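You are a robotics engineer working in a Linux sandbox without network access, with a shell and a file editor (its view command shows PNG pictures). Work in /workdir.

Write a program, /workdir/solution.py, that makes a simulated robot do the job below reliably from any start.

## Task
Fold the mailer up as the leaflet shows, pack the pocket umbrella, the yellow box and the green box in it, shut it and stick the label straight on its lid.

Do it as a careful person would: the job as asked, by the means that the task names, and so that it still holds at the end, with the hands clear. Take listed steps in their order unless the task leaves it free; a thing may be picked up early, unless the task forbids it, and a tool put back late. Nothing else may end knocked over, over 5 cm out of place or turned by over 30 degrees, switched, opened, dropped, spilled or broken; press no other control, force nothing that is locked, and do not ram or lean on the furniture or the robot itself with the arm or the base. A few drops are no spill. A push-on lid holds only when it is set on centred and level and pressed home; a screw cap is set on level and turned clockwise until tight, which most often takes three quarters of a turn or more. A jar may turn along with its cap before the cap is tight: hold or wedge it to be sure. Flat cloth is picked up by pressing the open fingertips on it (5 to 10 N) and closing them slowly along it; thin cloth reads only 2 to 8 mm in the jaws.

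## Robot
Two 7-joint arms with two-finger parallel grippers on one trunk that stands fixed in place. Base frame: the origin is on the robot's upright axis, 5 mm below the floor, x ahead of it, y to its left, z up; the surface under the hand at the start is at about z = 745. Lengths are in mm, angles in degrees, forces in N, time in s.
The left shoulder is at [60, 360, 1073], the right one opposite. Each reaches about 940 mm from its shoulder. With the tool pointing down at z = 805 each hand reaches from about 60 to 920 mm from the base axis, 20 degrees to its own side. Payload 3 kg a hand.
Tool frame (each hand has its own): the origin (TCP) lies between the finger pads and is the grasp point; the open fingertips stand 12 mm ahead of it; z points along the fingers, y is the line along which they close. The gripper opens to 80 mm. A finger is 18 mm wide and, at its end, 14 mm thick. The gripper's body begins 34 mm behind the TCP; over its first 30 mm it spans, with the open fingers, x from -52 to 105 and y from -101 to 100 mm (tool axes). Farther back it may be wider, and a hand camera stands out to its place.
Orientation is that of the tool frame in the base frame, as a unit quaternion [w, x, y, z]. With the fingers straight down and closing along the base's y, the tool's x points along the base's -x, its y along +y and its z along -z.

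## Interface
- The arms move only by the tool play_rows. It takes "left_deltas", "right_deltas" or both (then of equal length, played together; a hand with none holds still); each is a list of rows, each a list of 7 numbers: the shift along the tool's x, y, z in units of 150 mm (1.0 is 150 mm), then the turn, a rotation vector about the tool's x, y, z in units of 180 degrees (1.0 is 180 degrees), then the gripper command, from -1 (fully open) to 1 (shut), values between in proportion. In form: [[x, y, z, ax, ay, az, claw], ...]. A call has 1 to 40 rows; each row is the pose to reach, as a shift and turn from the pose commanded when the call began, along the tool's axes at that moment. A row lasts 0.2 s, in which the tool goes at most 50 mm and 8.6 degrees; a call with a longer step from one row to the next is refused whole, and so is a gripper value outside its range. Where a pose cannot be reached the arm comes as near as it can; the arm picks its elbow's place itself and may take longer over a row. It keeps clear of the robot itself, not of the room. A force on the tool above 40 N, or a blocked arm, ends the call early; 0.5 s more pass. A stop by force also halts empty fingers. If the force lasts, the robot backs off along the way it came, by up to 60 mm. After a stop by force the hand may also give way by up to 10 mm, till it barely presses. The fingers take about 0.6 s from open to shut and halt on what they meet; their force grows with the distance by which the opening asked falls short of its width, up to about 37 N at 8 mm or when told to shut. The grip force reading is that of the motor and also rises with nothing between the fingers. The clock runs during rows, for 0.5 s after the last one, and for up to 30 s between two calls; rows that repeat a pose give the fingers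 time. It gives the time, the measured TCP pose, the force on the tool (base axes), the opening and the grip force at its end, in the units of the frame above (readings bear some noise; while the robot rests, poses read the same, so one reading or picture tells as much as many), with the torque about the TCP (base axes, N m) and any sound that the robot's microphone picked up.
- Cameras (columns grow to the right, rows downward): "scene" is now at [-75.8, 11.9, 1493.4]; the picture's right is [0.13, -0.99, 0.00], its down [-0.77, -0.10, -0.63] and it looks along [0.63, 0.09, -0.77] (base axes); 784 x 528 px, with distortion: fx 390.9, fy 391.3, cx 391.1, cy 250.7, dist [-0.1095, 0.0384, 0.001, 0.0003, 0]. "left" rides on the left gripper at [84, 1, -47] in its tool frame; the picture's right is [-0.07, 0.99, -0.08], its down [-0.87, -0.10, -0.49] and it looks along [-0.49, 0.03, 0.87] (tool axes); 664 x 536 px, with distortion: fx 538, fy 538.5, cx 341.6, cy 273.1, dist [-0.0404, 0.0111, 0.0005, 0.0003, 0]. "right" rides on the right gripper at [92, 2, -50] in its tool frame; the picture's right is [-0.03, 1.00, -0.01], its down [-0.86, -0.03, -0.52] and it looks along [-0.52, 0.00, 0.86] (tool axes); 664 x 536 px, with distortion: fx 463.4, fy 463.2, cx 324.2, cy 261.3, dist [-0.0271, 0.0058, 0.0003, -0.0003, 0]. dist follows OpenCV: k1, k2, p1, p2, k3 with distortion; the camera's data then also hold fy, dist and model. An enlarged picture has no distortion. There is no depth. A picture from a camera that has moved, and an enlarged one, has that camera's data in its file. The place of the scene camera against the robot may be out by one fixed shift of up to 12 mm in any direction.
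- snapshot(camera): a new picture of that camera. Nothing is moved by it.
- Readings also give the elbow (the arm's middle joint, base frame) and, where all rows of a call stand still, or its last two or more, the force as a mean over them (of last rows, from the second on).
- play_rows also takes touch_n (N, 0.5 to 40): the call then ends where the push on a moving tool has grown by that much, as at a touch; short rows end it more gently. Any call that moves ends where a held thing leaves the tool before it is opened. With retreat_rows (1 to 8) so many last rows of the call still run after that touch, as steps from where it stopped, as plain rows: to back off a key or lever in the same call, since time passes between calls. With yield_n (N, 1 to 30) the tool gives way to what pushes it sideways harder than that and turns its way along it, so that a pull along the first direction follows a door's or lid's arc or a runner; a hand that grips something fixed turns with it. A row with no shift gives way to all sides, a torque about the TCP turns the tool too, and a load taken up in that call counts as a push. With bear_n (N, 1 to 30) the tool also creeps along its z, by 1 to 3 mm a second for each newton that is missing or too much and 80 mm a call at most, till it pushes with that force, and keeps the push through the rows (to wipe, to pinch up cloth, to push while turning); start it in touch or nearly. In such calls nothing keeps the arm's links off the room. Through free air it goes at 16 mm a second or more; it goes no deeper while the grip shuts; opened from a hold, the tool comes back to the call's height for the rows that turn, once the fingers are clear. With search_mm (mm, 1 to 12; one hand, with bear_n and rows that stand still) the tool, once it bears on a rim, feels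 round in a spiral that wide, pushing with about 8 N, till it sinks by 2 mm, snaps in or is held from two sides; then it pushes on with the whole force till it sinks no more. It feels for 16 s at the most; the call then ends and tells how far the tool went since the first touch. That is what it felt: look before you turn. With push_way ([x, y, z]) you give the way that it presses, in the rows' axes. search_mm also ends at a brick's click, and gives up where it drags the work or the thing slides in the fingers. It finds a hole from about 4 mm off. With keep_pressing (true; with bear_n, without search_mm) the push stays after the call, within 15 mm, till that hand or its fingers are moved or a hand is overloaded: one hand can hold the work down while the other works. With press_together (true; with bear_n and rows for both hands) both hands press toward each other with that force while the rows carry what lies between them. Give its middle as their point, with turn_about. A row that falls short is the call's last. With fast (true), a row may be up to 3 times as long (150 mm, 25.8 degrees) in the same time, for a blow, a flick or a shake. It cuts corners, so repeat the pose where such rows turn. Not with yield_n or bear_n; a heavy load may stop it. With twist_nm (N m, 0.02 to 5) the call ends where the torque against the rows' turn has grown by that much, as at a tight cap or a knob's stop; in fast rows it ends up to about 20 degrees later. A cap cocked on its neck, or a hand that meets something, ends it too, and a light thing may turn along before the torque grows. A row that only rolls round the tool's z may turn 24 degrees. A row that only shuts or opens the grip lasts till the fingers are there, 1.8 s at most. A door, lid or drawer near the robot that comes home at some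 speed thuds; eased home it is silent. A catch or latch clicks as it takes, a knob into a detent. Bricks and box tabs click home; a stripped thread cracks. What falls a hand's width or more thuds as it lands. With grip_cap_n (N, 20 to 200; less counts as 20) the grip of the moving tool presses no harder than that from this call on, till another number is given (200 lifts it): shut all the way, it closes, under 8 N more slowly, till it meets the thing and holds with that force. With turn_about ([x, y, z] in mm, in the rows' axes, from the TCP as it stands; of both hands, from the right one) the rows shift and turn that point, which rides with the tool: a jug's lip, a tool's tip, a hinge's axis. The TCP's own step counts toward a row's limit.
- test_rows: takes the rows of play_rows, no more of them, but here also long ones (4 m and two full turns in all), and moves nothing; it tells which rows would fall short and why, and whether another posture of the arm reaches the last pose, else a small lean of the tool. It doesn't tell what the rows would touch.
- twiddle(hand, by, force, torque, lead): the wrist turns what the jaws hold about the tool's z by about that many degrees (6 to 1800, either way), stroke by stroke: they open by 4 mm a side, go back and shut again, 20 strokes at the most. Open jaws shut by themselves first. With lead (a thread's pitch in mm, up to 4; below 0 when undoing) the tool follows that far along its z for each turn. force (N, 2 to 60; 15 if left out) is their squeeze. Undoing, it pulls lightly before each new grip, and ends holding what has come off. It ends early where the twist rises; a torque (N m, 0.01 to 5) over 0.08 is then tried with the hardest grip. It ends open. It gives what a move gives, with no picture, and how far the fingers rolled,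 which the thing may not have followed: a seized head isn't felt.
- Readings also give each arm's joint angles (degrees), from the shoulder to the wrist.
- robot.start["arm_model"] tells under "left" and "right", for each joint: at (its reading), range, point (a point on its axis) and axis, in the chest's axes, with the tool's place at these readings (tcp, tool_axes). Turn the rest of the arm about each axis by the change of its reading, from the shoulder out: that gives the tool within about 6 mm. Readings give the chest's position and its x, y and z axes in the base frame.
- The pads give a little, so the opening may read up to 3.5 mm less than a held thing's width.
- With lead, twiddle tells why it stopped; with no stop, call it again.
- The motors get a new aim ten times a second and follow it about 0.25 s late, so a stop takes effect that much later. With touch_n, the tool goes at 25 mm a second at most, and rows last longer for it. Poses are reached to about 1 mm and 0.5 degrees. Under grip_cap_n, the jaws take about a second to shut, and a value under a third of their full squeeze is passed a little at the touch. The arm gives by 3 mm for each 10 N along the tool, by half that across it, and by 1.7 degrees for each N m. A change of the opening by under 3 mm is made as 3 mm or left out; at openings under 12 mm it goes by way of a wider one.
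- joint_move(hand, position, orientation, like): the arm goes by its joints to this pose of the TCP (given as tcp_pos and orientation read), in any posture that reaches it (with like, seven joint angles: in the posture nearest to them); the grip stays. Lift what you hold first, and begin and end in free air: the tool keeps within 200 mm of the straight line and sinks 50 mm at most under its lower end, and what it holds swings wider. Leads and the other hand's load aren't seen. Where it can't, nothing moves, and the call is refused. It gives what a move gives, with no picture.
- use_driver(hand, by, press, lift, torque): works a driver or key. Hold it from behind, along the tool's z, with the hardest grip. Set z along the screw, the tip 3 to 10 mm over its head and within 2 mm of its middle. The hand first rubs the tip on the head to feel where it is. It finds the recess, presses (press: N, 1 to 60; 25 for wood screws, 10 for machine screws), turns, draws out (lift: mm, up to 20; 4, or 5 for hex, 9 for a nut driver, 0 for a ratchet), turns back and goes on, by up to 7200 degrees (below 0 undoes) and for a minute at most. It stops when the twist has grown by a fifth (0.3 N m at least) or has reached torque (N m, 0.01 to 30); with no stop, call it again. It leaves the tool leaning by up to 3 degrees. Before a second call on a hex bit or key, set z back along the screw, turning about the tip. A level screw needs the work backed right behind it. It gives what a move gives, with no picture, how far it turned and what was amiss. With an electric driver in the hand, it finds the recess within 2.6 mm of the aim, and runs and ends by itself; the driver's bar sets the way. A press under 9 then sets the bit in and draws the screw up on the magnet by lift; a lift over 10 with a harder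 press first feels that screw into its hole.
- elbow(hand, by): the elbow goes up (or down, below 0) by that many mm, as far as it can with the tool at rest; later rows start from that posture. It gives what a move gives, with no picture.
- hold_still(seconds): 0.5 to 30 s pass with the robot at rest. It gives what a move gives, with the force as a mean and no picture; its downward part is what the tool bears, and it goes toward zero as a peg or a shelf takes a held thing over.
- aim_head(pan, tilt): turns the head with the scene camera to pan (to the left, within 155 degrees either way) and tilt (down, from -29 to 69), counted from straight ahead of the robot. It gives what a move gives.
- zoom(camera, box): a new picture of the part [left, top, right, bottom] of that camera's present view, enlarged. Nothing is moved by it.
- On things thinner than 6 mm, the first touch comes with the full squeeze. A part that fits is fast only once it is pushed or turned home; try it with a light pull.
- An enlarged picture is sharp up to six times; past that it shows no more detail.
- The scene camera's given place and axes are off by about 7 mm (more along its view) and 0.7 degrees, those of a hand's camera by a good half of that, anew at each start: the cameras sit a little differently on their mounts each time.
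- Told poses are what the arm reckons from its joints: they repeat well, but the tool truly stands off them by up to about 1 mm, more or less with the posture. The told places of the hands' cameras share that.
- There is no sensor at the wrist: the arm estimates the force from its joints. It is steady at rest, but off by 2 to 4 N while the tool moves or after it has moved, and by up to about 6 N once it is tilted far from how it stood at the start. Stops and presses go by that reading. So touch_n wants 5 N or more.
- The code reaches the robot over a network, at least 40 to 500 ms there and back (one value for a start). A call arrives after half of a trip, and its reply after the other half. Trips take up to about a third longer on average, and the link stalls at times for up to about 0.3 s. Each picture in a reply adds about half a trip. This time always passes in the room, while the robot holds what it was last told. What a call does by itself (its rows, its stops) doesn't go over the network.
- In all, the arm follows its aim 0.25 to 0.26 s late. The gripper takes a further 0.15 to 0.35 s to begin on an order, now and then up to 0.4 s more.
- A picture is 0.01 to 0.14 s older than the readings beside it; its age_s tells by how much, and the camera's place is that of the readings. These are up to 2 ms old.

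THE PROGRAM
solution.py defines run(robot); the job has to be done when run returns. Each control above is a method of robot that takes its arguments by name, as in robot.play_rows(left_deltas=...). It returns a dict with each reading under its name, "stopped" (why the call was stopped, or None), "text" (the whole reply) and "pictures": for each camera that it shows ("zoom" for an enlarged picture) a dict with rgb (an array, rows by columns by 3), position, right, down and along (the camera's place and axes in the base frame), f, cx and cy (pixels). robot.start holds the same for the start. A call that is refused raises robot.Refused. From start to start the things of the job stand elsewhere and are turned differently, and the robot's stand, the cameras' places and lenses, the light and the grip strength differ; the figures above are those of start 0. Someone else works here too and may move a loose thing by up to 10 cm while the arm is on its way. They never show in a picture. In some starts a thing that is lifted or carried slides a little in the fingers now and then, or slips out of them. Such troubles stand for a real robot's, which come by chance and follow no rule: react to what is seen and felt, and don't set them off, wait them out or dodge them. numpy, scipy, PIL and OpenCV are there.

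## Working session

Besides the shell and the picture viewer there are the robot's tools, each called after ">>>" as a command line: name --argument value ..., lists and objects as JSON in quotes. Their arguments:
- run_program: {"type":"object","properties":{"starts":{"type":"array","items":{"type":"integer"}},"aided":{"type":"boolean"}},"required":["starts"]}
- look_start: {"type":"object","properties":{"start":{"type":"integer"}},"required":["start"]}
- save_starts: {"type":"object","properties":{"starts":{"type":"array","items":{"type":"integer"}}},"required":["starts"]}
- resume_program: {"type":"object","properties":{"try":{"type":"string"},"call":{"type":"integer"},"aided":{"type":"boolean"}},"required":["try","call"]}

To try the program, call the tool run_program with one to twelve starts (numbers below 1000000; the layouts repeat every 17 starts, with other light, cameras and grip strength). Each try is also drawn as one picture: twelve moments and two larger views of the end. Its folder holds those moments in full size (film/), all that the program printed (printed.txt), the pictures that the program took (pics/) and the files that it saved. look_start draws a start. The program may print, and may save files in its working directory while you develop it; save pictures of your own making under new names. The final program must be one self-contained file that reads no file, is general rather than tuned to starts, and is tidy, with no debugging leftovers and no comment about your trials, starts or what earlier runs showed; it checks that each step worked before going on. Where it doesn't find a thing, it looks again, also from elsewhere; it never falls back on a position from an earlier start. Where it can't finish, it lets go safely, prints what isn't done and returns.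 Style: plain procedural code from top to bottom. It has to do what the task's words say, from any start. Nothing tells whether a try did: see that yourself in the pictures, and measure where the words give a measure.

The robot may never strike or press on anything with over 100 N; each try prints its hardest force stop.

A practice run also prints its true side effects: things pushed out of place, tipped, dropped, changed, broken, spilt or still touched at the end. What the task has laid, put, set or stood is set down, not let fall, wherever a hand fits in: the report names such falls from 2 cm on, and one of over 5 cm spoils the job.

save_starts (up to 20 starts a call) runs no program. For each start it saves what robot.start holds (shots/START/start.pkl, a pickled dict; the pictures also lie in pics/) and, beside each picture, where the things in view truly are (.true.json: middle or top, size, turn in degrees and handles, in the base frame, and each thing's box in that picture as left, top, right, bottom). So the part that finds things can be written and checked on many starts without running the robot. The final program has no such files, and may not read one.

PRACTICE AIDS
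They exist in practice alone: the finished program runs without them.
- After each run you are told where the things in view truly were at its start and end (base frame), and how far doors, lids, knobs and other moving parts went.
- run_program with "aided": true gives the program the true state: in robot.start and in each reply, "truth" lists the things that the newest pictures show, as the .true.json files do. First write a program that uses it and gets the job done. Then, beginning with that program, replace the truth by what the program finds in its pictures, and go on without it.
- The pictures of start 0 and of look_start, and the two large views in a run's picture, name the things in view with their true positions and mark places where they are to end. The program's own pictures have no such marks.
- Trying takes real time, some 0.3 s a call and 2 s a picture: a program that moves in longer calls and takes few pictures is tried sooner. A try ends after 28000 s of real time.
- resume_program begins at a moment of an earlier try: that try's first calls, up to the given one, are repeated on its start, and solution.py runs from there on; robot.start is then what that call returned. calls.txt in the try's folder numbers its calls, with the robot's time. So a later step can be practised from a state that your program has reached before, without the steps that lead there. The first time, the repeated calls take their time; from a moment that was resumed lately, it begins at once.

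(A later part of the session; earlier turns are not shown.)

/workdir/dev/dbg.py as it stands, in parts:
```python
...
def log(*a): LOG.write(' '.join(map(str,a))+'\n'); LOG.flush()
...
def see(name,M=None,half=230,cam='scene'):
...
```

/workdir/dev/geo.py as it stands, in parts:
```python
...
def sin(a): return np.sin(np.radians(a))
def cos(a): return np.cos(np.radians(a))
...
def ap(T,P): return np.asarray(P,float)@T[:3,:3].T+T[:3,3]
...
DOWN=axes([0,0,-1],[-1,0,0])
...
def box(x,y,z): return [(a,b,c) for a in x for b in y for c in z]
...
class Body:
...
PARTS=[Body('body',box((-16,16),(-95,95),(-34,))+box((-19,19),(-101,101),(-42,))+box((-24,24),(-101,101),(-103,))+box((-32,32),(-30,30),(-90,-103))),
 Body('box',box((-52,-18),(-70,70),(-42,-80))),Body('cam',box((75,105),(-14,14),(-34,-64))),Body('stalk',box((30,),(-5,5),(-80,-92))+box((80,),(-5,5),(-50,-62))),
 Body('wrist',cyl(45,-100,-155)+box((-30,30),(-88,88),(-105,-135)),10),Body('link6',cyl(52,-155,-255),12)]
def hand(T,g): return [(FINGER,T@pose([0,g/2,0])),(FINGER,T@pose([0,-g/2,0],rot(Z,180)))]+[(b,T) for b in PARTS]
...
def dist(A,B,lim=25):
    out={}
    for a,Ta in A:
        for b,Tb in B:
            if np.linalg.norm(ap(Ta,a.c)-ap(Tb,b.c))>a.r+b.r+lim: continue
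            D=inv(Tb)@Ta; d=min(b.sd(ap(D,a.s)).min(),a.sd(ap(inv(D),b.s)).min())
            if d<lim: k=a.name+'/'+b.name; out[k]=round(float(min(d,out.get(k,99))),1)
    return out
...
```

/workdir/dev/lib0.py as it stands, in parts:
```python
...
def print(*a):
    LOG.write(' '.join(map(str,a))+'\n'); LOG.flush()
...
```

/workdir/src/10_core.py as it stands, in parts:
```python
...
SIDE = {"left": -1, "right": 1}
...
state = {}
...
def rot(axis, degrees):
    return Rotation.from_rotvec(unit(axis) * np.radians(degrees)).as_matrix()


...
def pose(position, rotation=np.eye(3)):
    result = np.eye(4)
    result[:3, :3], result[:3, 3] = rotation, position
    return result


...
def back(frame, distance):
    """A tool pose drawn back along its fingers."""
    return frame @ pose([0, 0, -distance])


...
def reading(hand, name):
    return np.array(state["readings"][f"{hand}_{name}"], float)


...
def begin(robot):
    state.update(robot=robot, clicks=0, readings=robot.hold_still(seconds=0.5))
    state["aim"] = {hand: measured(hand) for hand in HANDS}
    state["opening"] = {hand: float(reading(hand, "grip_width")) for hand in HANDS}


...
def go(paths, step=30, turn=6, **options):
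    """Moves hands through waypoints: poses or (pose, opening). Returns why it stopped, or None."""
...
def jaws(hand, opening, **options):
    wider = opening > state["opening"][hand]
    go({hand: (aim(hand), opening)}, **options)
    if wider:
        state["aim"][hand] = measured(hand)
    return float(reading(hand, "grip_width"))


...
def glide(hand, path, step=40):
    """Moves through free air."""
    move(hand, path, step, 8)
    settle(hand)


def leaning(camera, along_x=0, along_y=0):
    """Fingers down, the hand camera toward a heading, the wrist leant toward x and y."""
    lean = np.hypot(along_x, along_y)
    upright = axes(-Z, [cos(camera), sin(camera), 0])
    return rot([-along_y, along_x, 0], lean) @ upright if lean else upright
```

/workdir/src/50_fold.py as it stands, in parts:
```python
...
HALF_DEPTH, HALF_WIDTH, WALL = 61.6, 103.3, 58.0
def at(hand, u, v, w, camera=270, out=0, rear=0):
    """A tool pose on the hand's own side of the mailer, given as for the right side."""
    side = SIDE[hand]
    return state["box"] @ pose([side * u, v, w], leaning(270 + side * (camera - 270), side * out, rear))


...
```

```bash
cd /workdir; cat dev/geo.py; cat dev/mont.py
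```

```text
# offline kinematics, collision model and drawing
import numpy as np, pickle, cv2
from PIL import Image
from scipy.spatial import ConvexHull
from scipy.spatial.transform import Rotation as Rot
X,Y,Z=np.eye(3)
def unit(v): v=np.asarray(v,float); return v/np.linalg.norm(v)
def rot(axis,deg): return Rot.from_rotvec(unit(axis)*np.radians(deg)).as_matrix()
def pose(p,R=None):
    T=np.eye(4); T[:3,3]=p
    if R is not None: T[:3,:3]=R
    return T
def axes(z,x):
    z=unit(z); x=np.asarray(x,float); x=unit(x-z*(x@z)); return np.column_stack([x,np.cross(z,x),z])
def tip(R,p,y,x=0,z=12): return pose(np.asarray(p,float)-R@[x,y,z],R)
def sin(a): return np.sin(np.radians(a))
def cos(a): return np.cos(np.radians(a))
def up(T,d): return pose([0,0,d])@T
def ap(T,P): return np.asarray(P,float)@T[:3,:3].T+T[:3,3]
def about(p,axis,deg): R=rot(axis,deg); return pose(np.asarray(p,float)-R@p,R)
def between(A,B,s):
    rv=Rot.from_matrix(A[:3,:3].T@B[:3,:3]).as_rotvec()
    return pose(A[:3,3]*(1-s)+B[:3,3]*s,A[:3,:3]@Rot.from_rotvec(rv*s).as_matrix())
inv=np.linalg.inv
DOWN=axes([0,0,-1],[-1,0,0])
AM=pickle.load(open('/workdir/shots/0/start.pkl','rb'))['arm_model']
def rod(a,t):
    K=np.array([[0,-a[2],a[1]],[a[2],0,-a[0]],[-a[1],a[0],0]]); return np.eye(3)+np.sin(t)*K+(1-np.cos(t))*K@K
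def fk(h,q):
    m=AM[h]; R=np.eye(3); t=np.array([0,0,1073.]); P=[];A=[]
    for i in range(7):
        p=np.array(m['point'][i]); a=np.array(m['axis'][i]); P.append(R@p+t); A.append(R@a)
        Q=rod(a,np.radians(q[i]-m['at'][i])); t=t+R@(p-Q@p); R=R@Q
    return pose(R@m['tcp']+t,R@np.array(m['tool_axes']).T),np.array(P),np.array(A)
QREF=np.array([10,10,0,120,0,50,-45.])
def ik(h,T,q0=None,n=60,pull=0.0):
    lo,hi=np.array(AM[h]['range']).T; q=np.array(AM[h]['at'] if q0 is None else q0,float)
    for k in range(n):
        F,P,A=fk(h,q); e=np.r_[(T[:3,3]-F[:3,3])/300,Rot.from_matrix(T[:3,:3]@F[:3,:3].T).as_rotvec()]
        if np.linalg.norm(e)<1e-3 and k: break
        J=np.vstack([np.cross(A,F[:3,3]-P).T/300,A.T]); w=np.ones(7)
        for _ in range(2):
            Jw=J*w; dq=w*(Jw.T@np.linalg.solve(Jw@Jw.T+1e-3*np.eye(6),e))
            w=np.where(((q>=hi-1)&(dq>0))|((q<=lo+1)&(dq<0)),0,w)
            if w.all(): break
        dq=np.degrees(dq); q=np.clip(q+dq*min(1,15/max(1e-9,np.abs(dq).max())),lo+1,hi-1)
    return q,np.linalg.norm(e)*300
def follow(h,Ts,q=None):
    q=np.array(AM[h]['at'] if q is None else q,float); out=[]
    for T in Ts:
        A=fk(h,q)[0]; n=int(max(np.linalg.norm(A[:3,3]-T[:3,3])/60,np.degrees(Rot.from_matrix(A[:3,:3].T@T[:3,:3]).magnitude())/12))+1
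        for j in range(n): q,e=ik(h,between(A,T,(j+1)/n),q,25)
        out.append((q,e))
    return out
def margin(h,q):
    lo,hi=np.array(AM[h]['range']).T; return np.minimum(q-lo,hi-q).min()
def box(x,y,z): return [(a,b,c) for a in x for b in y for c in z]
def cyl(r,z0,z1): return [(r*cos(a),r*sin(a),z) for a in range(0,360,30) for z in (z0,z1)]
class Body:
    def __init__(s,name,pts,step=6):
        pts=np.array(pts,float); H=ConvexHull(pts); s.name=name; s.eq=np.unique(np.round(H.equations,5),axis=0); s.v=pts[H.vertices]; s.tri=pts[H.simplices]; s.n=H.equations[:,:3]
        S=[]
        for a,b,c in s.tri:
            k=int(max(np.linalg.norm(a-b),np.linalg.norm(a-c),np.linalg.norm(b-c))/step)+1
            S+=[a+(b-a)*i/k+(c-a)*j/k for i in range(k+1) for j in range(k+1-i)]
        S=np.array(S); _,ix=np.unique(np.round(S/(step*.7)),axis=0,return_index=True); s.s=np.vstack([s.v,S[ix]])
        s.c=s.v.mean(0); s.r=np.linalg.norm(s.v-s.c,axis=1).max()
    def sd(s,P): return (P@s.eq[:,:3].T+s.eq[:,3]).max(1)
FINGER=Body('finger',box((-8,8),(0,12.5),(12,))+box((-9,9),(0,14),(9,))+box((-10.5,10.5),(0,26),(-22,-34)),3)
PARTS=[Body('body',box((-16,16),(-95,95),(-34,))+box((-19,19),(-101,101),(-42,))+box((-24,24),(-101,101),(-103,))+box((-32,32),(-30,30),(-90,-103))),
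 Body('box',box((-52,-18),(-70,70),(-42,-80))),Body('cam',box((75,105),(-14,14),(-34,-64))),Body('stalk',box((30,),(-5,5),(-80,-92))+box((80,),(-5,5),(-50,-62))),
 Body('wrist',cyl(45,-100,-155)+box((-30,30),(-88,88),(-105,-135)),10),Body('link6',cyl(52,-155,-255),12)]
def hand(T,g): return [(FINGER,T@pose([0,g/2,0])),(FINGER,T@pose([0,-g/2,0],rot(Z,180)))]+[(b,T) for b in PARTS]
FORE=Body('fore',cyl(58,-50,440),25); UPPER=Body('upper',cyl(65,-60,380),25)
def arm(h,q):
    F,P,A=fk(h,q); f=lambda a,b:pose(a,axes(b-a,[.3,.5,.8]))
    return [(FORE,f(P[4],P[3])),(UPPER,f(P[3],P[0]))]
def plate(name,poly):
    b=Body(name,[(u,v,w) for u,v in poly for w in (0,3)],40); P=np.array(poly,float)
    b.s=np.array([[*(a+(c-a)*t),w] for a,c in zip(P,np.roll(P,-1,0)) for t in np.linspace(0,1,int(np.linalg.norm(c-a)/5)+2)[:-1] for w in (0,3)]); return b
def rect(u0,u1,v0,v1): return [(u0,v0),(u1,v0),(u1,v1),(u0,v1)]
PAN={'base':(None,None,None,rect(-103.3,103.3,-61.6,61.6)),'front':('base',(0,-61.6),-X,rect(-100,100,-120.5,-61.6)),'back':('base',(0,61.6),X,rect(-100,100,61.6,119.6)),
 'lid':('back',(0,119.6),X,rect(-93,93,119.6,239)),'flap':('lid',(0,239),X,[(-88.5,239),(88.5,239),(88.5,270),(82,285),(66,291.5),(-66,291.5),(-82,285),(-88.5,270)])}
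for s,n in ((1,'R'),(-1,'L')):
    m=lambda P,t=1:[(s*u,t*v) for u,v in P]; ear=[(100,66),(155,66),(158.5,69.5),(158.5,103),(134,117),(100,119.5)]
    PAN['fe'+n]=('front',(s*100,0),-s*Y,m(ear,-1)); PAN['be'+n]=('back',(s*100,0),-s*Y,m(ear))
    PAN['wing'+n]=('lid',(s*91.7,0),-s*Y,m([(92,122),(102,123.5),(112,128),(120,135),(128,145),(136,158),(142,172),(142,216),(92,233)]))
    PAN['out'+n]=('base',(s*103.3,0),-s*Y,m(rect(103.3,161.3,-63.5,63.5))); PAN['top'+n]=('out'+n,(s*161.3,0),-s*Y,m(rect(161.3,168,-60,60)))
    PAN['in'+n]=('top'+n,(s*168,0),-s*Y,m([(168,-60),(225,-57),(225,57),(168,60)]))
PB={n:plate(n,p[3]) for n,p in PAN.items()}
def frames(M=np.eye(4),**a):
    F={'base':M}
    for n,(par,p,ax,_) in PAN.items():
        if par: F[n]=F[par]@about([*p,1.5],ax,a.get(n,a.get(n[:-1],0)))
    return F
def blank(M=np.eye(4),**a): return [(PB[n],T) for n,T in frames(M,**a).items()]
def dist(A,B,lim=25):
    out={}
    for a,Ta in A:
        for b,Tb in B:
            if np.linalg.norm(ap(Ta,a.c)-ap(Tb,b.c))>a.r+b.r+lim: continue
            D=inv(Tb)@Ta; d=min(b.sd(ap(D,a.s)).min(),a.sd(ap(inv(D),b.s)).min())
            if d<lim: k=a.name+'/'+b.name; out[k]=round(float(min(d,out.get(k,99))),1)
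    return out
def low(A): return min((round(float(ap(T,b.v)[:,2].min()),1),b.name) for b,T in A if b.name!='finger')
def draw(items,view=(1,1.6,-1),centre=(0,0,60),scale=1.2,size=(520,440),text=''):
    d=unit(view); r=unit(np.cross(d,Z)) if abs(d[2])<.99 else X; dn=np.cross(d,r); W,H=size
    im=np.full((H,W,3),255,'u1'); zb=np.full((H,W),1e9); idb=np.zeros((H,W),int)
    for k,(b,T) in enumerate(items):
        col=np.array((200,160,110) if b.name in PAN else (90,90,220) if b.name=='finger' else (190,190,190))
        if b.name[:2] in('fe','be','wi','fl'): col=np.array((230,120,90))
        for t,n in zip(ap(T,b.tri)-centre,b.n@T[:3,:3].T):
            if n@d>-1e-3: continue
            p=np.c_[W/2+scale*t@r,H/2+scale*t@dn]; m=np.zeros((H,W),'u1'); cv2.fillConvexPoly(m,np.round(p*8).astype('i4'),1,shift=3)
            yy,xx=np.nonzero(m); z=(n@t[0]-(n@r)*(xx-W/2)/scale-(n@dn)*(yy-H/2)/scale)/(n@d); z=np.clip(z,(t@d).min(),(t@d).max()); ok=z<zb[yy,xx]
            zb[yy[ok],xx[ok]]=z[ok]; im[yy[ok],xx[ok]]=col*(.65+.35*abs(n@unit([.3,-.5,.8]))); idb[yy[ok],xx[ok]]=k+1
    im[1:][idb[1:]!=idb[:-1]]=40; im[:,1:][idb[:,1:]!=idb[:,:-1]]=40
    if abs(d[2])<.01: y=int(H/2+scale*centre[2]); cv2.line(im,(0,y),(W,y),(0,150,0))
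    cv2.putText(im,text,(4,14),0,.45,(0,0,0)); return im
def show(ims,cols=3):
    ims=list(ims); ims+=[ims[0]*0+255]*(-len(ims)%cols)
    Image.fromarray(np.vstack([np.hstack(ims[i:i+cols]) for i in range(0,len(ims),cols)])).save('/workdir/pics/v.png')
def leaning(cam,lu=0,lv=0):
    l=np.hypot(lu,lv); return (rot([-lv,lu,0],l) if l else np.eye(3))@axes(-Z,[cos(cam),sin(cam),0])
np.set_printoptions(precision=0,suppress=True,linewidth=200)
#!/usr/bin/env python3
import sys,glob,os
from PIL import Image,ImageDraw
import numpy as np
# usage: mont.py [-r run] [-c cols] [-w width] names...
a=sys.argv[1:]; run=sorted(glob.glob('/workdir/runs/*'),key=os.path.getmtime)[-1]; cols=3; w=520
while a and a[0][0]=='-':
    if a[0]=='-r': run=sorted(glob.glob('/workdir/runs/'+a[1]+'*'))[0]
    if a[0]=='-c': cols=int(a[1])
    if a[0]=='-w': w=int(a[1])
    a=a[2:]
fs=[f for n in a for f in sorted(glob.glob(n if n.startswith('/') else f'{run}/{n}.png'))]
ims=[Image.open(f).convert('RGB') for f in fs]; ims=[i.resize((w,int(i.height*w/i.width)),Image.LANCZOS) for i in ims]
h=max(i.height for i in ims); cols=min(cols,len(ims)); W=Image.new('RGB',(w*cols,h*((len(ims)+cols-1)//cols)))
for k,(i,f) in enumerate(zip(ims,fs)):
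    x=np.asarray(i).astype(float); x=255*np.clip(x/np.percentile(x,99.5),0,1)**0.8; i=Image.fromarray(x.astype('uint8'))
    ImageDraw.Draw(i).text((4,4),os.path.basename(f)[:-4],fill=(255,255,0)); W.paste(i,(w*(k%cols),h*(k//cols)))
W.save('/workdir/pics/v.png'); print(run,len(fs))
```

```bash
cd /workdir; ls runs | tail -5; tail -5 runs/052_start14/calls.txt; ls runs/052_start14; dev/mont.py -r 052 -c 2 -w 700 '/workdir/start0/pics/000_scene.png' '2[0-9]free'
```

```text
048_start14
049_start14
050_start14
051_start14
052_start14
143 275.1 s zoom
144 276.6 s play_rows
145 278.1 s play_rows
146 281.5 s play_rows
147 281.7 s zoom
01straddle.pkl
01straddle.png
02free.pkl
02free.png
03roll.pkl
03roll.png
04roll.pkl
04roll.png
05roll.pkl
05roll.png
06shut.pkl
06shut.png
07rock.pkl
07rock.png
08rock.pkl
08rock.png
09rock.pkl
09rock.png
10rock.pkl
10rock.png
11lock.pkl
11lock.png
12lock.pkl
12lock.png
13free.pkl
13free.png
14free.pkl
14free.png
15held.pkl
15held.png
16door.pkl
16door.png
17roll.pkl
17roll.png
18roll.pkl
18roll.png
19roll.pkl
19roll.png
20shut.pkl
20shut.png
21rock.pkl
21rock.png
22rock.pkl
22rock.png
23rock.pkl
23rock.png
24lock.pkl
24lock.png
25lock.pkl
25lock.png
26free.pkl
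26free.png
27free.pkl
27free.png
calls.txt
film
film.png
log.txt
pics
printed.txt
solution.py
/workdir/runs/052_start14 3
```

View /workdir/pics/v.png

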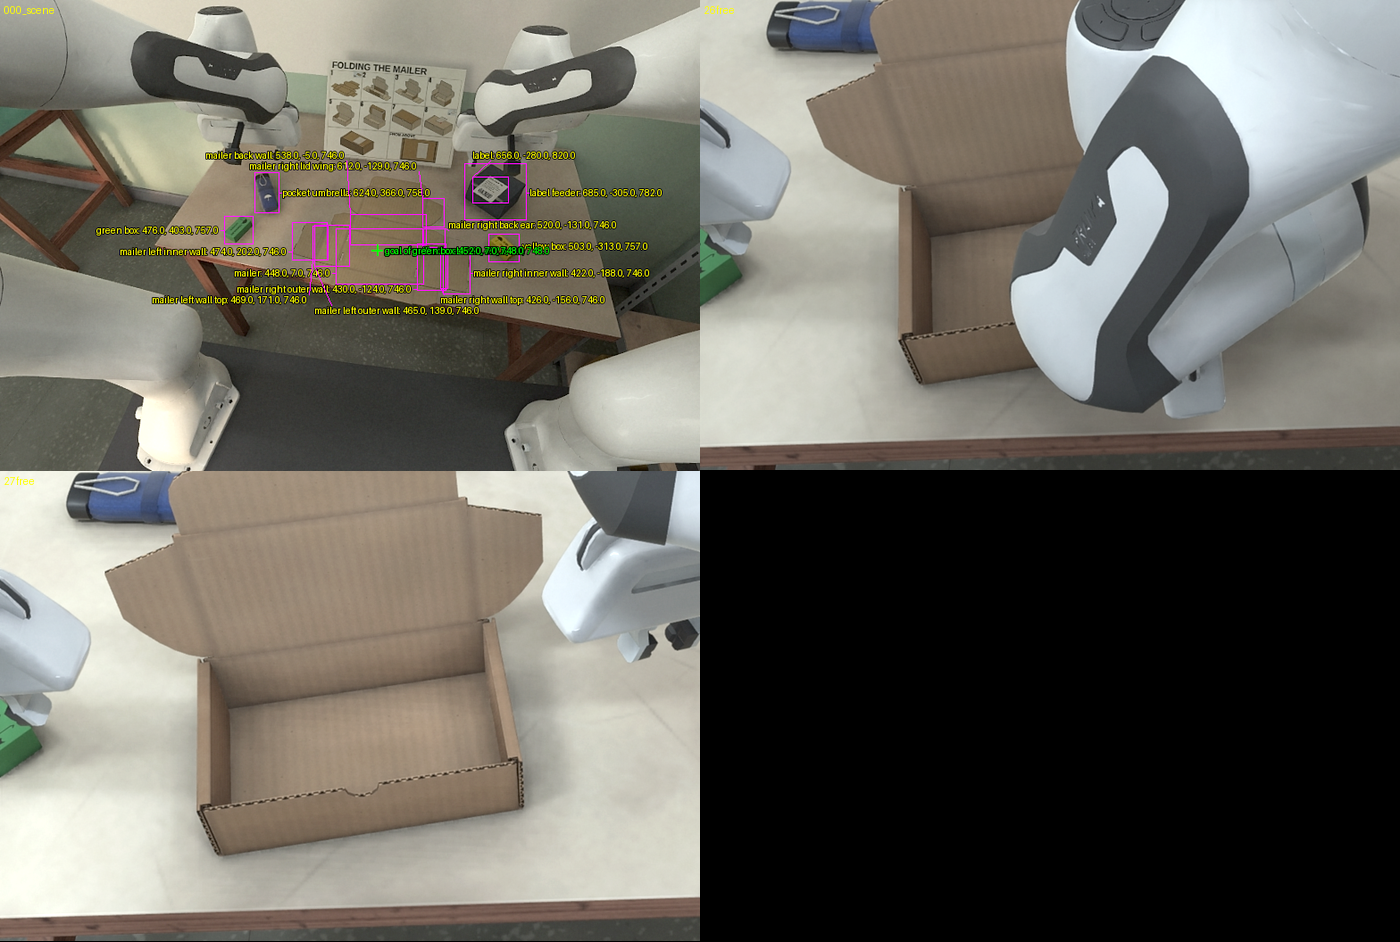

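```bash
cd /workdir; ls runs/002*/ runs/002*/pics | head -40; python3 - <<'E'
import json
t=json.load(open('/workdir/shots/14/pics/000_scene.true.json'))
print(type(t))
for x in (t if isinstance(t,list) else t.get('things',t)): print(x)
E
```

```text
runs/002_start0/:
calls.txt
film
film.png
pics
printed.txt
solution.py
z0.png
z1.png
z2.png
z3.png
z4.png
z5.png
z6.png
z7.png
z8.png

runs/002_start0/pics:
000_left.json
000_left.png
000_right.json
000_right.png
000_scene.json
000_scene.png
001_zoom.json
001_zoom.png
002_zoom.json
002_zoom.png
003_zoom.json
003_zoom.png
004_zoom.json
004_zoom.png
005_zoom.json
005_zoom.png
006_zoom.json
006_zoom.png
007_zoom.json
007_zoom.png
008_zoom.json
008_zoom.png
<class 'dict'>
{'name': 'mailer', 'centre': [429.0, -67.0, 748.0], 'size': [206.0, 123.0, 3.0], 'yaw': -90.0, 'tilt': 0, 'foot_top_z': [747.0, 750.0], 'box': [374, 275, 477, 331]}
{'name': 'pocket umbrella', 'centre': [711.0, 260.0, 760.0], 'size': [147.0, 49.0, 26.0], 'yaw': 83.0, 'tilt': 0, 'foot_top_z': [747.0, 772.0], 'box': [253, 208, 313, 226]}
{'name': 'mailer inside', 'top': [433.0, -67.0, 750.0], 'size': [162.0, 96.0], 'yaw': -90.0}
{'name': 'yellow box', 'centre': [376.0, -401.0, 758.0], 'size': [59.0, 34.0, 23.0], 'yaw': 104.0, 'tilt': 0, 'foot_top_z': [747.0, 770.0], 'box': [565, 294, 600, 321]}
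{'name': 'green box', 'centre': [483.0, 343.0, 759.0], 'size': [70.0, 36.0, 25.0], 'yaw': 50.0, 'tilt': 0, 'foot_top_z': [747.0, 771.0], 'box': [217, 277, 253, 309]}
{'name': 'label', 'centre': [503.0, -400.0, 822.0], 'size': [60.0, 90.0, 0.0], 'yaw': -118.0, 'tilt': 0, 'foot_top_z': [821.0, 823.0], 'box': [555, 225, 589, 262]}
{'name': 'mailer right back ear', 'centre': [519.0, -194.0, 748.0], 'handles': [[515.0, -216.0, 748.0]], 'moves': 'turns', 'axis': [-1.0, 0.0, 0.0], 'pivot': [521.0, -167.0, 748.0], 'now': 0.0, 'shut_open': [90.0, 0.0], 'box': [462, 256, 490, 274]}
{'name': 'label feeder', 'centre': [537.0, -418.0, 784.0], 'size': [120.0, 118.0, 75.0], 'yaw': -118.0, 'tilt': 0, 'foot_top_z': [747.0, 822.0], 'box': [537, 208, 604, 275]}
{'name': 'mailer right inner wall', 'centre': [430.0, -264.0, 748.0], 'handles': [[430.0, -285.0, 748.0]], 'moves': 'turns', 'axis': [-1.0, 0.0, 0.0], 'pivot': [430.0, -235.0, 748.0], 'now': 0.0, 'shut_open': [90.0, 0.0], 'box': [496, 273, 533, 318]}
{'name': 'mailer right wall top', 'centre': [430.0, -232.0, 748.0], 'moves': 'turns', 'axis': [-1.0, 0.0, 0.0], 'pivot': [430.0, -228.0, 748.0], 'now': 0.0, 'shut_open': [90.0, 0.0], 'box': [493, 274, 508, 319]}
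{'name': 'mailer right lid wing', 'centre': [610.0, -180.0, 748.0], 'handles': [[624.0, -199.0, 748.0]], 'moves': 'turns', 'axis': [-1.0, 0.0, 0.0], 'pivot': [607.0, -158.0, 748.0], 'now': 0.0, 'shut_open': [90.0, 0.0], 'box': [451, 222, 475, 256]}
{'name': 'mailer right outer wall', 'centre': [430.0, -200.0, 748.0], 'moves': 'turns', 'axis': [-1.0, 0.0, 0.0], 'pivot': [429.0, -170.0, 748.0], 'now': 0.0, 'shut_open': [90.0, 0.0], 'box': [467, 272, 505, 323]}
{'name': 'mailer back wall', 'centre': [520.0, -67.0, 748.0], 'moves': 'turns', 'axis': [0.0, -1.0, 0.0], 'pivot': [491.0, -67.0, 748.0], 'now': -0.0, 'shut_open': [90.0, 0.0], 'box': [375, 256, 466, 282]}
{'name': 'mailer right front ear', 'centre': [340.0, -195.0, 748.0], 'handles': [[344.0, -217.0, 748.0]], 'moves': 'turns', 'axis': [-1.0, 0.0, 0.0], 'pivot': [338.0, -167.0, 748.0], 'now': -0.0, 'shut_open': [90.0, 0.0], 'box': [475, 321, 507, 347]}
{'name': 'mailer lid', 'centre': [609.0, -66.0, 748.0], 'moves': 'turns', 'axis': [0.0, -1.0, 0.0], 'pivot': [549.0, -67.0, 748.0], 'now': -0.0, 'shut_open': [90.0, 0.0], 'box': [376, 220, 458, 262]}
{'name': 'mailer left back ear', 'centre': [518.0, 60.0, 748.0], 'handles': [[514.0, 83.0, 748.0]], 'moves': 'turns', 'axis': [1.0, 0.0, 0.0], 'pivot': [520.0, 33.0, 748.0], 'now': 0.0, 'shut_open': [90.0, 0.0], 'box': [349, 262, 376, 283]}
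```

```bash
cd /workdir; dev/mont.py -r 002 -c 3 -w 520 'z[0-4]'
```

```text
/workdir/runs/002_start0 5
```

View /workdir/pics/v.png

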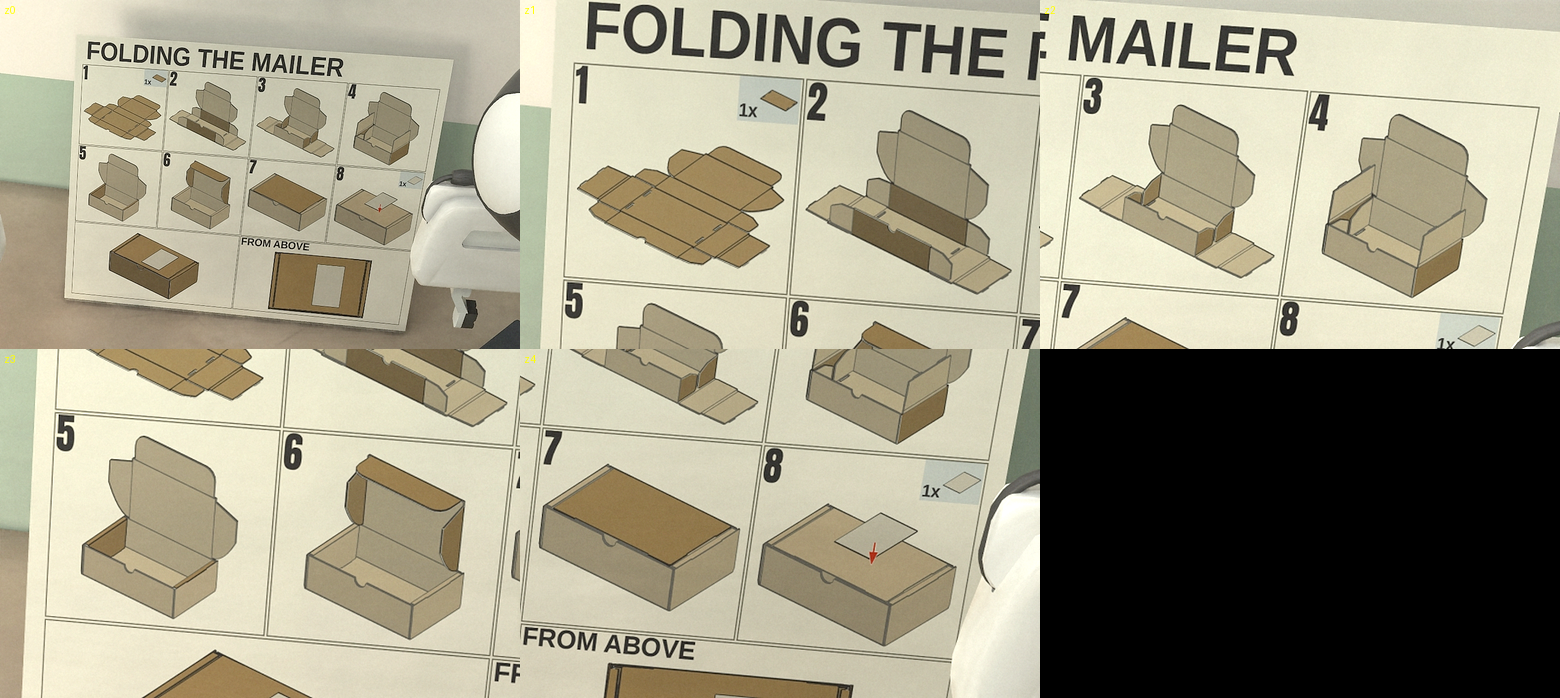

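```bash
cd /workdir; cat > dev/e20.py <<'E'
def run(robot):
    begin(robot)
    state['box']=M=pose([440,90,747],rot(Z,-85))
    go({'left':(pose([600,260,850],leaning(180,-10,0)),80),'right':(pose([440,-300,900],leaning(180,-10,0)),80)})
    see('umb',cam='left'); see('feed',cam='right')
    go({'left':pose([660,400,830],leaning(90,0,20)),'right':pose([480,-230,850],leaning(110,0,25))})
    see('umb',cam='left'); see('feed',cam='right')
    go({'left':pose([500,450,1000],leaning(180,0,0)),'right':pose([350,-250,1000],leaning(180,0,0))})
    see('umb',pose([711,260,700]),110); see('feed',pose([537,-418,740]),130)
E
dev/mk e20
```

```text
(no output)
```

>>> resume_program --try "052_start14" --call 147 --aided true

```text
start 14: the program ran to its end; ended at 298 s after 11 calls; force stops 0; side effects: none; picture: runs/053_start14/film.png
truly, at the start (base frame, mm): mailer middle [429.0, -67.0, 748.0], turned -90.0 degrees; pocket umbrella middle [711.0, 260.0, 760.0], turned 83.0 degrees; mailer inside top [433.0, -67.0, 750.0], turned -90.0 degrees; yellow box middle [376.0, -401.0, 758.0], turned 104.0 degrees; green box middle [483.0, 343.0, 759.0], turned 50.0 degrees; label middle [503.0, -400.0, 822.0], turned -118.0 degrees; mailer right back ear middle [519.0, -194.0, 748.0], turned to 0.0 degrees (shut 90.0, open 0.0); label feeder middle [537.0, -418.0, 784.0], turned -118.0 degrees; mailer right inner wall middle [430.0, -264.0, 748.0], turned to 0.0 degrees (shut 90.0, open 0.0); mailer right wall top middle [430.0, -232.0, 748.0], turned to 0.0 degrees (shut 90.0, open 0.0); mailer right lid wing middle [610.0, -180.0, 748.0], turned to 0.0 degrees (shut 90.0, open 0.0); mailer right outer wall middle [430.0, -200.0, 748.0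], turned to 0.0 degrees (shut 90.0, open 0.0); mailer back wall middle [520.0, -67.0, 748.0], turned to -0.0 degrees (shut 90.0, open 0.0); mailer right front ear middle [340.0, -195.0, 748.0], turned to -0.0 degrees (shut 90.0, open 0.0); mailer lid middle [609.0, -66.0, 748.0], turned to -0.0 degrees (shut 90.0, open 0.0); mailer left back ear middle [518.0, 60.0, 748.0], turned to 0.0 degrees (shut 90.0, open 0.0)
truly, at the end (base frame, mm): mailer middle [508.0, 89.0, 809.0], turned -97.0 degrees; pocket umbrella middle [711.0, 260.0, 760.0], turned 83.0 degrees; mailer inside top [511.0, 89.0, 805.0], turned -97.0 degrees; yellow box middle [376.0, -401.0, 758.0], turned 104.0 degrees; green box middle [484.0, 358.0, 759.0], turned 43.0 degrees; label middle [504.0, -401.0, 822.0], turned -118.0 degrees; mailer left outer wall middle [549.0, 189.0, 814.0], turned to 89.5 degrees (shut 90.0, open 0.0); mailer left wall top middle [577.0, 182.0, 818.0], turned to 90.0 degrees (shut 90.0, open 0.0); label feeder middle [537.0, -419.0, 784.0], turned -118.0 degrees; mailer right outer wall middle [525.0, -17.0, 814.0], turned to 89.5 degrees (shut 90.0, open 0.0); mailer right inner wall middle [526.0, -10.0, 814.0], turned to 89.9 degrees (shut 90.0, open 0.0); mailer right wall top middle [554.0, -17.0, 818.0], turned to 89.4 degrees (shut 90.0, open 0.0); mailer right back ear middle [530.0, -14.0, 779.0], turned to 89.5 degrees (shut 90.0, open 0.0); mailer left lid wing middle [649.0, 187.0, 768.0], turned to 1.4 degrees (shut 90.0, open 0.0); mailer front wall middle [526.0, 87.0, 874.0], turned to 89.2 degrees (shut 90.0, open 0.0); mailer right lid wing middle [623.0, -38.0, 767.0], turned to 0.2 degrees (shut 90.0, open 0.0)
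truly, parts that move: mailer right back ear turns from 90 (shut) to 0 (open) degrees: 0 at the start, 0 to 89.5 on the way, 89.5 at the end; mailer right inner wall turns from 90 (shut) to 0 (open) degrees: 0 at the start, 0 to 107 on the way, 89.9 at the end; mailer right wall top turns from 90 (shut) to 0 (open) degrees: 0 at the start, 0 to 99.2 on the way, 89.4 at the end; mailer right lid wing turns from 90 (shut) to 0 (open) degrees: 0 at the start, 0 to 0.2 on the way, 0.2 at the end; mailer right outer wall turns from 90 (shut) to 0 (open) degrees: 0 at the start, 0 to 90.5 on the way, 89.5 at the end; mailer back wall turns from 90 (shut) to 0 (open) degrees: -0 at the start, -0 to 89.4 on the way, 89.4 at the end; mailer right front ear turns from 90 (shut) to 0 (open) degrees: -0 at the start, -0 to 90.2 on the way, 89.5 at the end; mailer lid turns from 90 (shut) to 0 (open) degrees: -0 at the start, -0.4 to 0.1 on the way, 0.1 at the end
```

```bash
cd /workdir; dev/lg; dev/mont.py -c 3 -w 520 '[0-9]*'
```

```text
/workdir/runs/053_start14
 #2 run l e[0.8 0.2] F[ 0  0 -1] g79.8 r e[0.9 0.3] F[ 0  1 -4] g80.0  
#3 pic 01umb b=89.4 f=89.2 beL=89.5 feL=89.5 H3L=89.3 H1L=89.5 H2L=90.0 [([508.0, 89.0, 809.0], -97.0, 80)]
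#4 pic 02feed b=89.4 f=89.2 beL=89.5 feL=89.5 H3L=89.3 H1L=89.5 H2L=90.0 [([508.0, 89.0, 809.0], -97.0, 80)]
 #5 run l e[2.1 0.4] F[0 0 0] g79.8 r e[0.4 0.2] F[ 0  1 -2] g80.0  
#6 pic 03umb feL=89.5 H1L=89.5 H2L=90.0 beR=89.5 feR=89.5 H3R=89.9 H1R=89.5 H2R=89.4 [([508.0, 89.0, 809.0], -97.0, 80)]
#7 pic 04feed feL=89.5 H1L=89.5 H2L=90.0 beR=89.5 feR=89.5 H3R=89.9 H1R=89.5 H2R=89.4 [([508.0, 89.0, 809.0], -97.0, 80)]
 #8 run l e[1.  0.2] F[ 1  0 -1] g79.8 r e[0.5 0.4] F[ 0  0 -1] g80.0  
#10 pic 05umb f=89.2 feL=89.5 H1L=89.5 H2L=90.0 beR=89.5 H3R=89.9 H1R=89.5 H2R=89.4 [([508.0, 89.0, 809.0], -97.0, 80)]
#11 pic 06feed f=89.2 H1L=89.5 H2L=90.0 beR=89.5 H3R=89.9 H1R=89.5 H2R=89.4 [([508.0, 89.0, 809.0], -97.0, 80)]
/workdir/runs/053_start14 6
```

View /workdir/pics/v.png

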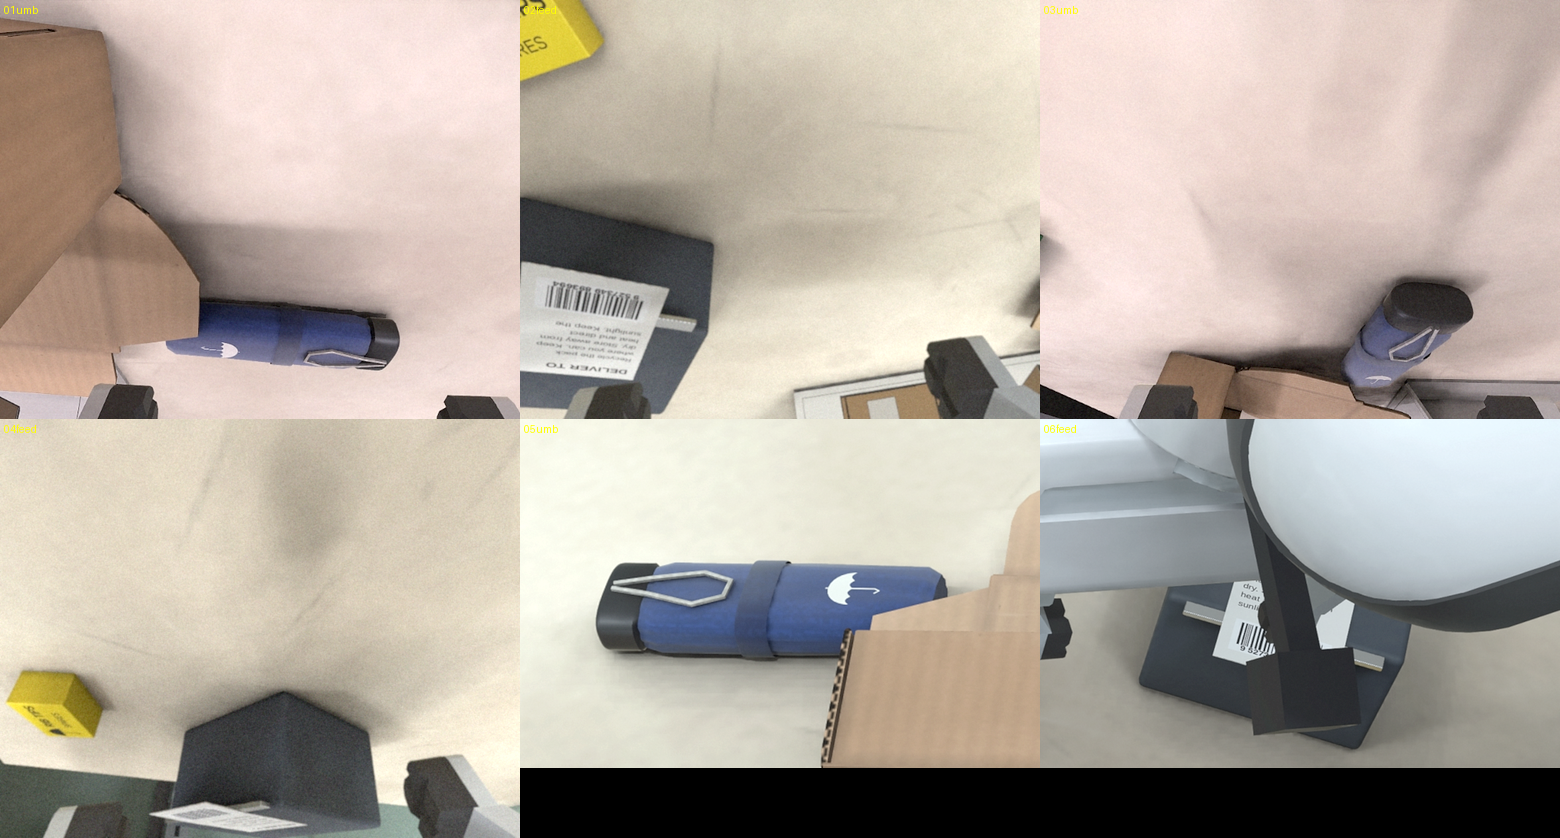

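```bash
cd /workdir
cat > dev/t9.py <<'E'
import sys; sys.path.insert(0,'/workdir/dev')
from geo import *
from scipy.optimize import minimize
PARTS[1]=Body('box',box((-52,-18),(-25,25),(-52,-72)))
sec=[(24.5*np.sign(cos(a))*abs(cos(a))**.75,13*np.sign(sin(a))*abs(sin(a))**.75) for a in range(0,360,20)]
UMB=Body('umb',[(x,y*k,z*k) for x,k in((-73.5,.85),(-62,1),(62,1),(73.5,.85)) for y,z in sec],6)
WALLS=[(Body(n,box(*b),200),np.eye(4)) for n,b in dict(floor=((-105,105),(-63,63),(-100,3)),front=((-105,105),(-64,-60),(0,60)),sideR=((95,105),(-63,63),(0,61)),sideL=((-105,-95),(-63,63),(0,61)),lid=((-93,93),(60,260),(0,232)),back=((-105,105),(60,64),(0,60))).items()]
WALLS+=[(Body('wing',[(s*u,v,59.5+h-119.6) for u,h in[(92,122),(102,123.5),(112,128),(120,135),(128,145),(136,158),(142,172),(142,216),(92,233)] for v in(60,260)],200),np.eye(4)) for s in(1,-1)]
for b,_ in WALLS[1:4]:
    lo,hi=b.v.min(0),b.v.max(0); b.s=np.array([[x,y,hi[2]] for x in np.linspace(lo[0],hi[0],max(2,int((hi[0]-lo[0])/4))) for y in np.linspace(lo[1],hi[1],max(2,int((hi[1]-lo[1])/4)))])
def conf(p,thick):
    U=pose(p[:3],rot(Z,p[3])@rot(Y,p[4])@rot(X,p[5]))
    if thick: T=U@pose([p[6],0,0],rot(X,90)@rot(Y,p[7])@DOWN)@pose([0,0,-14]); g=26+4
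    else: T=U@pose([p[6],0,0],rot(Y,p[7])@DOWN)@pose([0,0,-6]); g=49+4
    return U,T,g
def cost(p,thick):
    U,T,g=conf(p,thick); d=dist(hand(T,g)[:3]+[(UMB,U)],WALLS,3); P=ap(U,UMB.v)
    return p[2]+sum((3*('floor' not in k)-v)*3 for k,v in d.items() if v<3*('floor' not in k))+3*max(0,abs(P[:,1]).max()-57)+3*max(0,abs(P[:,0]).max()-92)+3*max(0,abs(p[6])-45)+3*max(0,abs(p[7])-35)
if __name__=='__main__':
  rng=np.random.default_rng(0)
  for thick in(0,1):
    res=[]
    for k in range(8 if not thick else 2):
        p=np.array([0,0,50,rng.uniform(0,30)*(1-thick),rng.uniform(-20,20),(25 if not thick else -65),rng.uniform(-45,45),rng.uniform(-30,30)]); c=cost(p,thick); s=8
        for i in range(2500):
            q=p+rng.normal(size=8)*s*(rng.random(8)<.5); d=cost(q,thick)
            if d<c: p,c=q,d
            s=8*(1-i/2500)**2+.3
        print(thick,round(c,1),p,flush=True)
E
timeout 550 python3 dev/t9.py
```

```text
0 43.8 [-14. -12.  29.  21.   9.  21. -44. -20.]
0 47.2 [-18. -10.  47.  25. -25.  25.  41. -10.]
0 49.2 [-13.  -8.  49.  29. -28.  22.  38. -15.]
0 51.1 [ -9.   5.  51.  12.  27.  37. -45. -26.]
0 40.6 [ 14. -23.  26.   9.   7.  15. -45.  -8.]
0 45.3 [ 16. -25.  31.   7.  10.  27. -43. -15.]
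0 65.7 [  3.   5.  66.  -6. -13.  37.  10.  11.]
0 58.0 [ -3.   1.  58.  33. -12.  26.   6.  -7.]
1 47.3 [-18.   1.  47.  28.  -2. -62.  -6.  -9.]
1 41.4 [ 15. -37.  27.   3.   0. -65. -36. -10.]
```

```bash
cd /workdir; cat > src/70_shut.py <<'E'


# ---------------------------------------------------------------- shutting the lid

LID, WING_HINGE = 119.4, 91.7


def lid_frame(angle):
    """On the lid's crease: x along it, y out of the lid's outer face, z along the lid."""
    return state["box"] @ pose([0, HALF_DEPTH, WALL + 1.5], rot(X, angle))


def on_wing(hand, angle, lid=0, lean=45, height=75):
    side = SIDE[hand]
    return (lid_frame(lid) @ pose([side * WING_HINGE, 0, height], rot(Z, -side * angle))
            @ pose([side * 36, 0, 0], leaning(270 + side * 90, side * lean)))


def on_flap(hand, angle, lid=0, lean=30):
    side = SIDE[hand]
    return lid_frame(lid) @ pose([0, 0, LID], rot(X, angle)) @ pose([side * 40, 0, 40], leaning(270 + side * 90, side * lean))
E
cat > dev/e20.py <<'E'
def run(robot):
    begin(robot)
    state['box']=M=pose([440,90,747],rot(Z,-85))
    glide('left',[(at('left',100,-40,120),30),at('left',100,-40,50)]); jaws('left',0)
    glide('right',[(back(on_wing('right',0),60),30),on_wing('right',0)]); jaws('right',0)
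    for a in(-6,-12,-18,-25):
        go({'right':on_wing('right',0,a)},5,2); see('lid',M); log(reading('right','wrist_torque'))
        if norm(reading('right','wrist_force'))>15: break
    go({'right':on_wing('right',0,0)},5,2); see('lid',M)
E
dev/mk e20
```

```text
(no output)
```

>>> resume_program --try "052_start14" --call 147 --aided true

```text
start 14: the program ran to its end; ended at 308 s after 16 calls; force stops 0; side effects: um box right dust is still touched; um box left side is still touched; um box left inner is still touched; picture: runs/054_start14/film.png
truly, at the start (base frame, mm): mailer middle [429.0, -67.0, 748.0], turned -90.0 degrees; pocket umbrella middle [711.0, 260.0, 760.0], turned 83.0 degrees; mailer inside top [433.0, -67.0, 750.0], turned -90.0 degrees; yellow box middle [376.0, -401.0, 758.0], turned 104.0 degrees; green box middle [483.0, 343.0, 759.0], turned 50.0 degrees; label middle [503.0, -400.0, 822.0], turned -118.0 degrees; mailer right back ear middle [519.0, -194.0, 748.0], turned to 0.0 degrees (shut 90.0, open 0.0); label feeder middle [537.0, -418.0, 784.0], turned -118.0 degrees; mailer right inner wall middle [430.0, -264.0, 748.0], turned to 0.0 degrees (shut 90.0, open 0.0); mailer right wall top middle [430.0, -232.0, 748.0], turned to 0.0 degrees (shut 90.0, open 0.0); mailer right lid wing middle [610.0, -180.0, 748.0], turned to 0.0 degrees (shut 90.0, open 0.0); mailer right outer wall middle [430.0, -200.0, 748.0], turned to 0.0 degrees (shut 90.0, open 0.0); mailer back wall middle [520.0, -67.0, 748.0], turned to -0.0 degrees (shut 90.0, open 0.0); mailer right front ear middle [340.0, -195.0, 748.0], turned to -0.0 degrees (shut 90.0, open 0.0); mailer lid middle [609.0, -66.0, 748.0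], turned to -0.0 degrees (shut 90.0, open 0.0); mailer left back ear middle [518.0, 60.0, 748.0], turned to 0.0 degrees (shut 90.0, open 0.0)
truly, at the end (base frame, mm): mailer middle [440.0, 90.0, 749.0], turned -85.0 degrees; pocket umbrella middle [711.0, 260.0, 760.0], turned 83.0 degrees; mailer inside top [444.0, 90.0, 750.0], turned -85.0 degrees; yellow box middle [376.0, -401.0, 758.0], turned 104.0 degrees; green box middle [484.0, 358.0, 759.0], turned 43.0 degrees; label middle [504.0, -401.0, 822.0], turned -118.0 degrees; mailer right lid wing middle [511.0, -18.0, 868.0], turned to -0.3 degrees (shut 90.0, open 0.0); mailer left front ear middle [397.0, 187.0, 776.0], turned to 89.6 degrees (shut 90.0, open 0.0); mailer left wall top middle [431.0, 190.0, 806.0], turned to 90.4 degrees (shut 90.0, open 0.0); mailer left inner wall middle [431.0, 186.0, 778.0], turned to 90.0 degrees (shut 90.0, open 0.0); mailer left outer wall middle [431.0, 193.0, 778.0], turned to 89.6 degrees (shut 90.0, open 0.0); mailer right wall top middle [448.0, -10.0, 807.0], turned to 89.4 degrees (shut 90.0, open 0.0); mailer front wall middle [378.0, 85.0, 777.0], turned to 89.4 degrees (shut 90.0, open 0.0); mailer right back ear middle [482.0, -7.0, 777.0], turned to 89.5 degrees (shut 90.0, open 0.0); mailer right outer wall middle [448.0, -13.0, 778.0], turned to 89.5 degrees (shut 90.0, open 0.0); mailer left lid wing middle [491.0, 208.0, 868.0], turned to 0.2 degrees (shut 90.0, open 0.0)
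truly, parts that move: mailer right back ear turns from 90 (shut) to 0 (open) degrees: 0 at the start, 0 to 89.5 on the way, 89.5 at the end; mailer right inner wall turns from 90 (shut) to 0 (open) degrees: 0 at the start, 0 to 89.9 on the way, 89.9 at the end; mailer right wall top turns from 90 (shut) to 0 (open) degrees: 0 at the start, 0 to 89.4 on the way, 89.4 at the end; mailer right lid wing turns from 90 (shut) to 0 (open) degrees: 0 at the start, -0.3 to 0.5 on the way, -0.3 at the end; mailer right outer wall turns from 90 (shut) to 0 (open) degrees: 0 at the start, 0 to 89.5 on the way, 89.5 at the end; mailer back wall turns from 90 (shut) to 0 (open) degrees: -0 at the start, -0 to 89.4 on the way, 89.4 at the end; mailer right front ear turns from 90 (shut) to 0 (open) degrees: -0 at the start, -0 to 89.5 on the way, 89.5 at the end; mailer lid turns from 90 (shut) to 0 (open) degrees: -0 at the start, -20 to -0 on the way, -20 at the end
```

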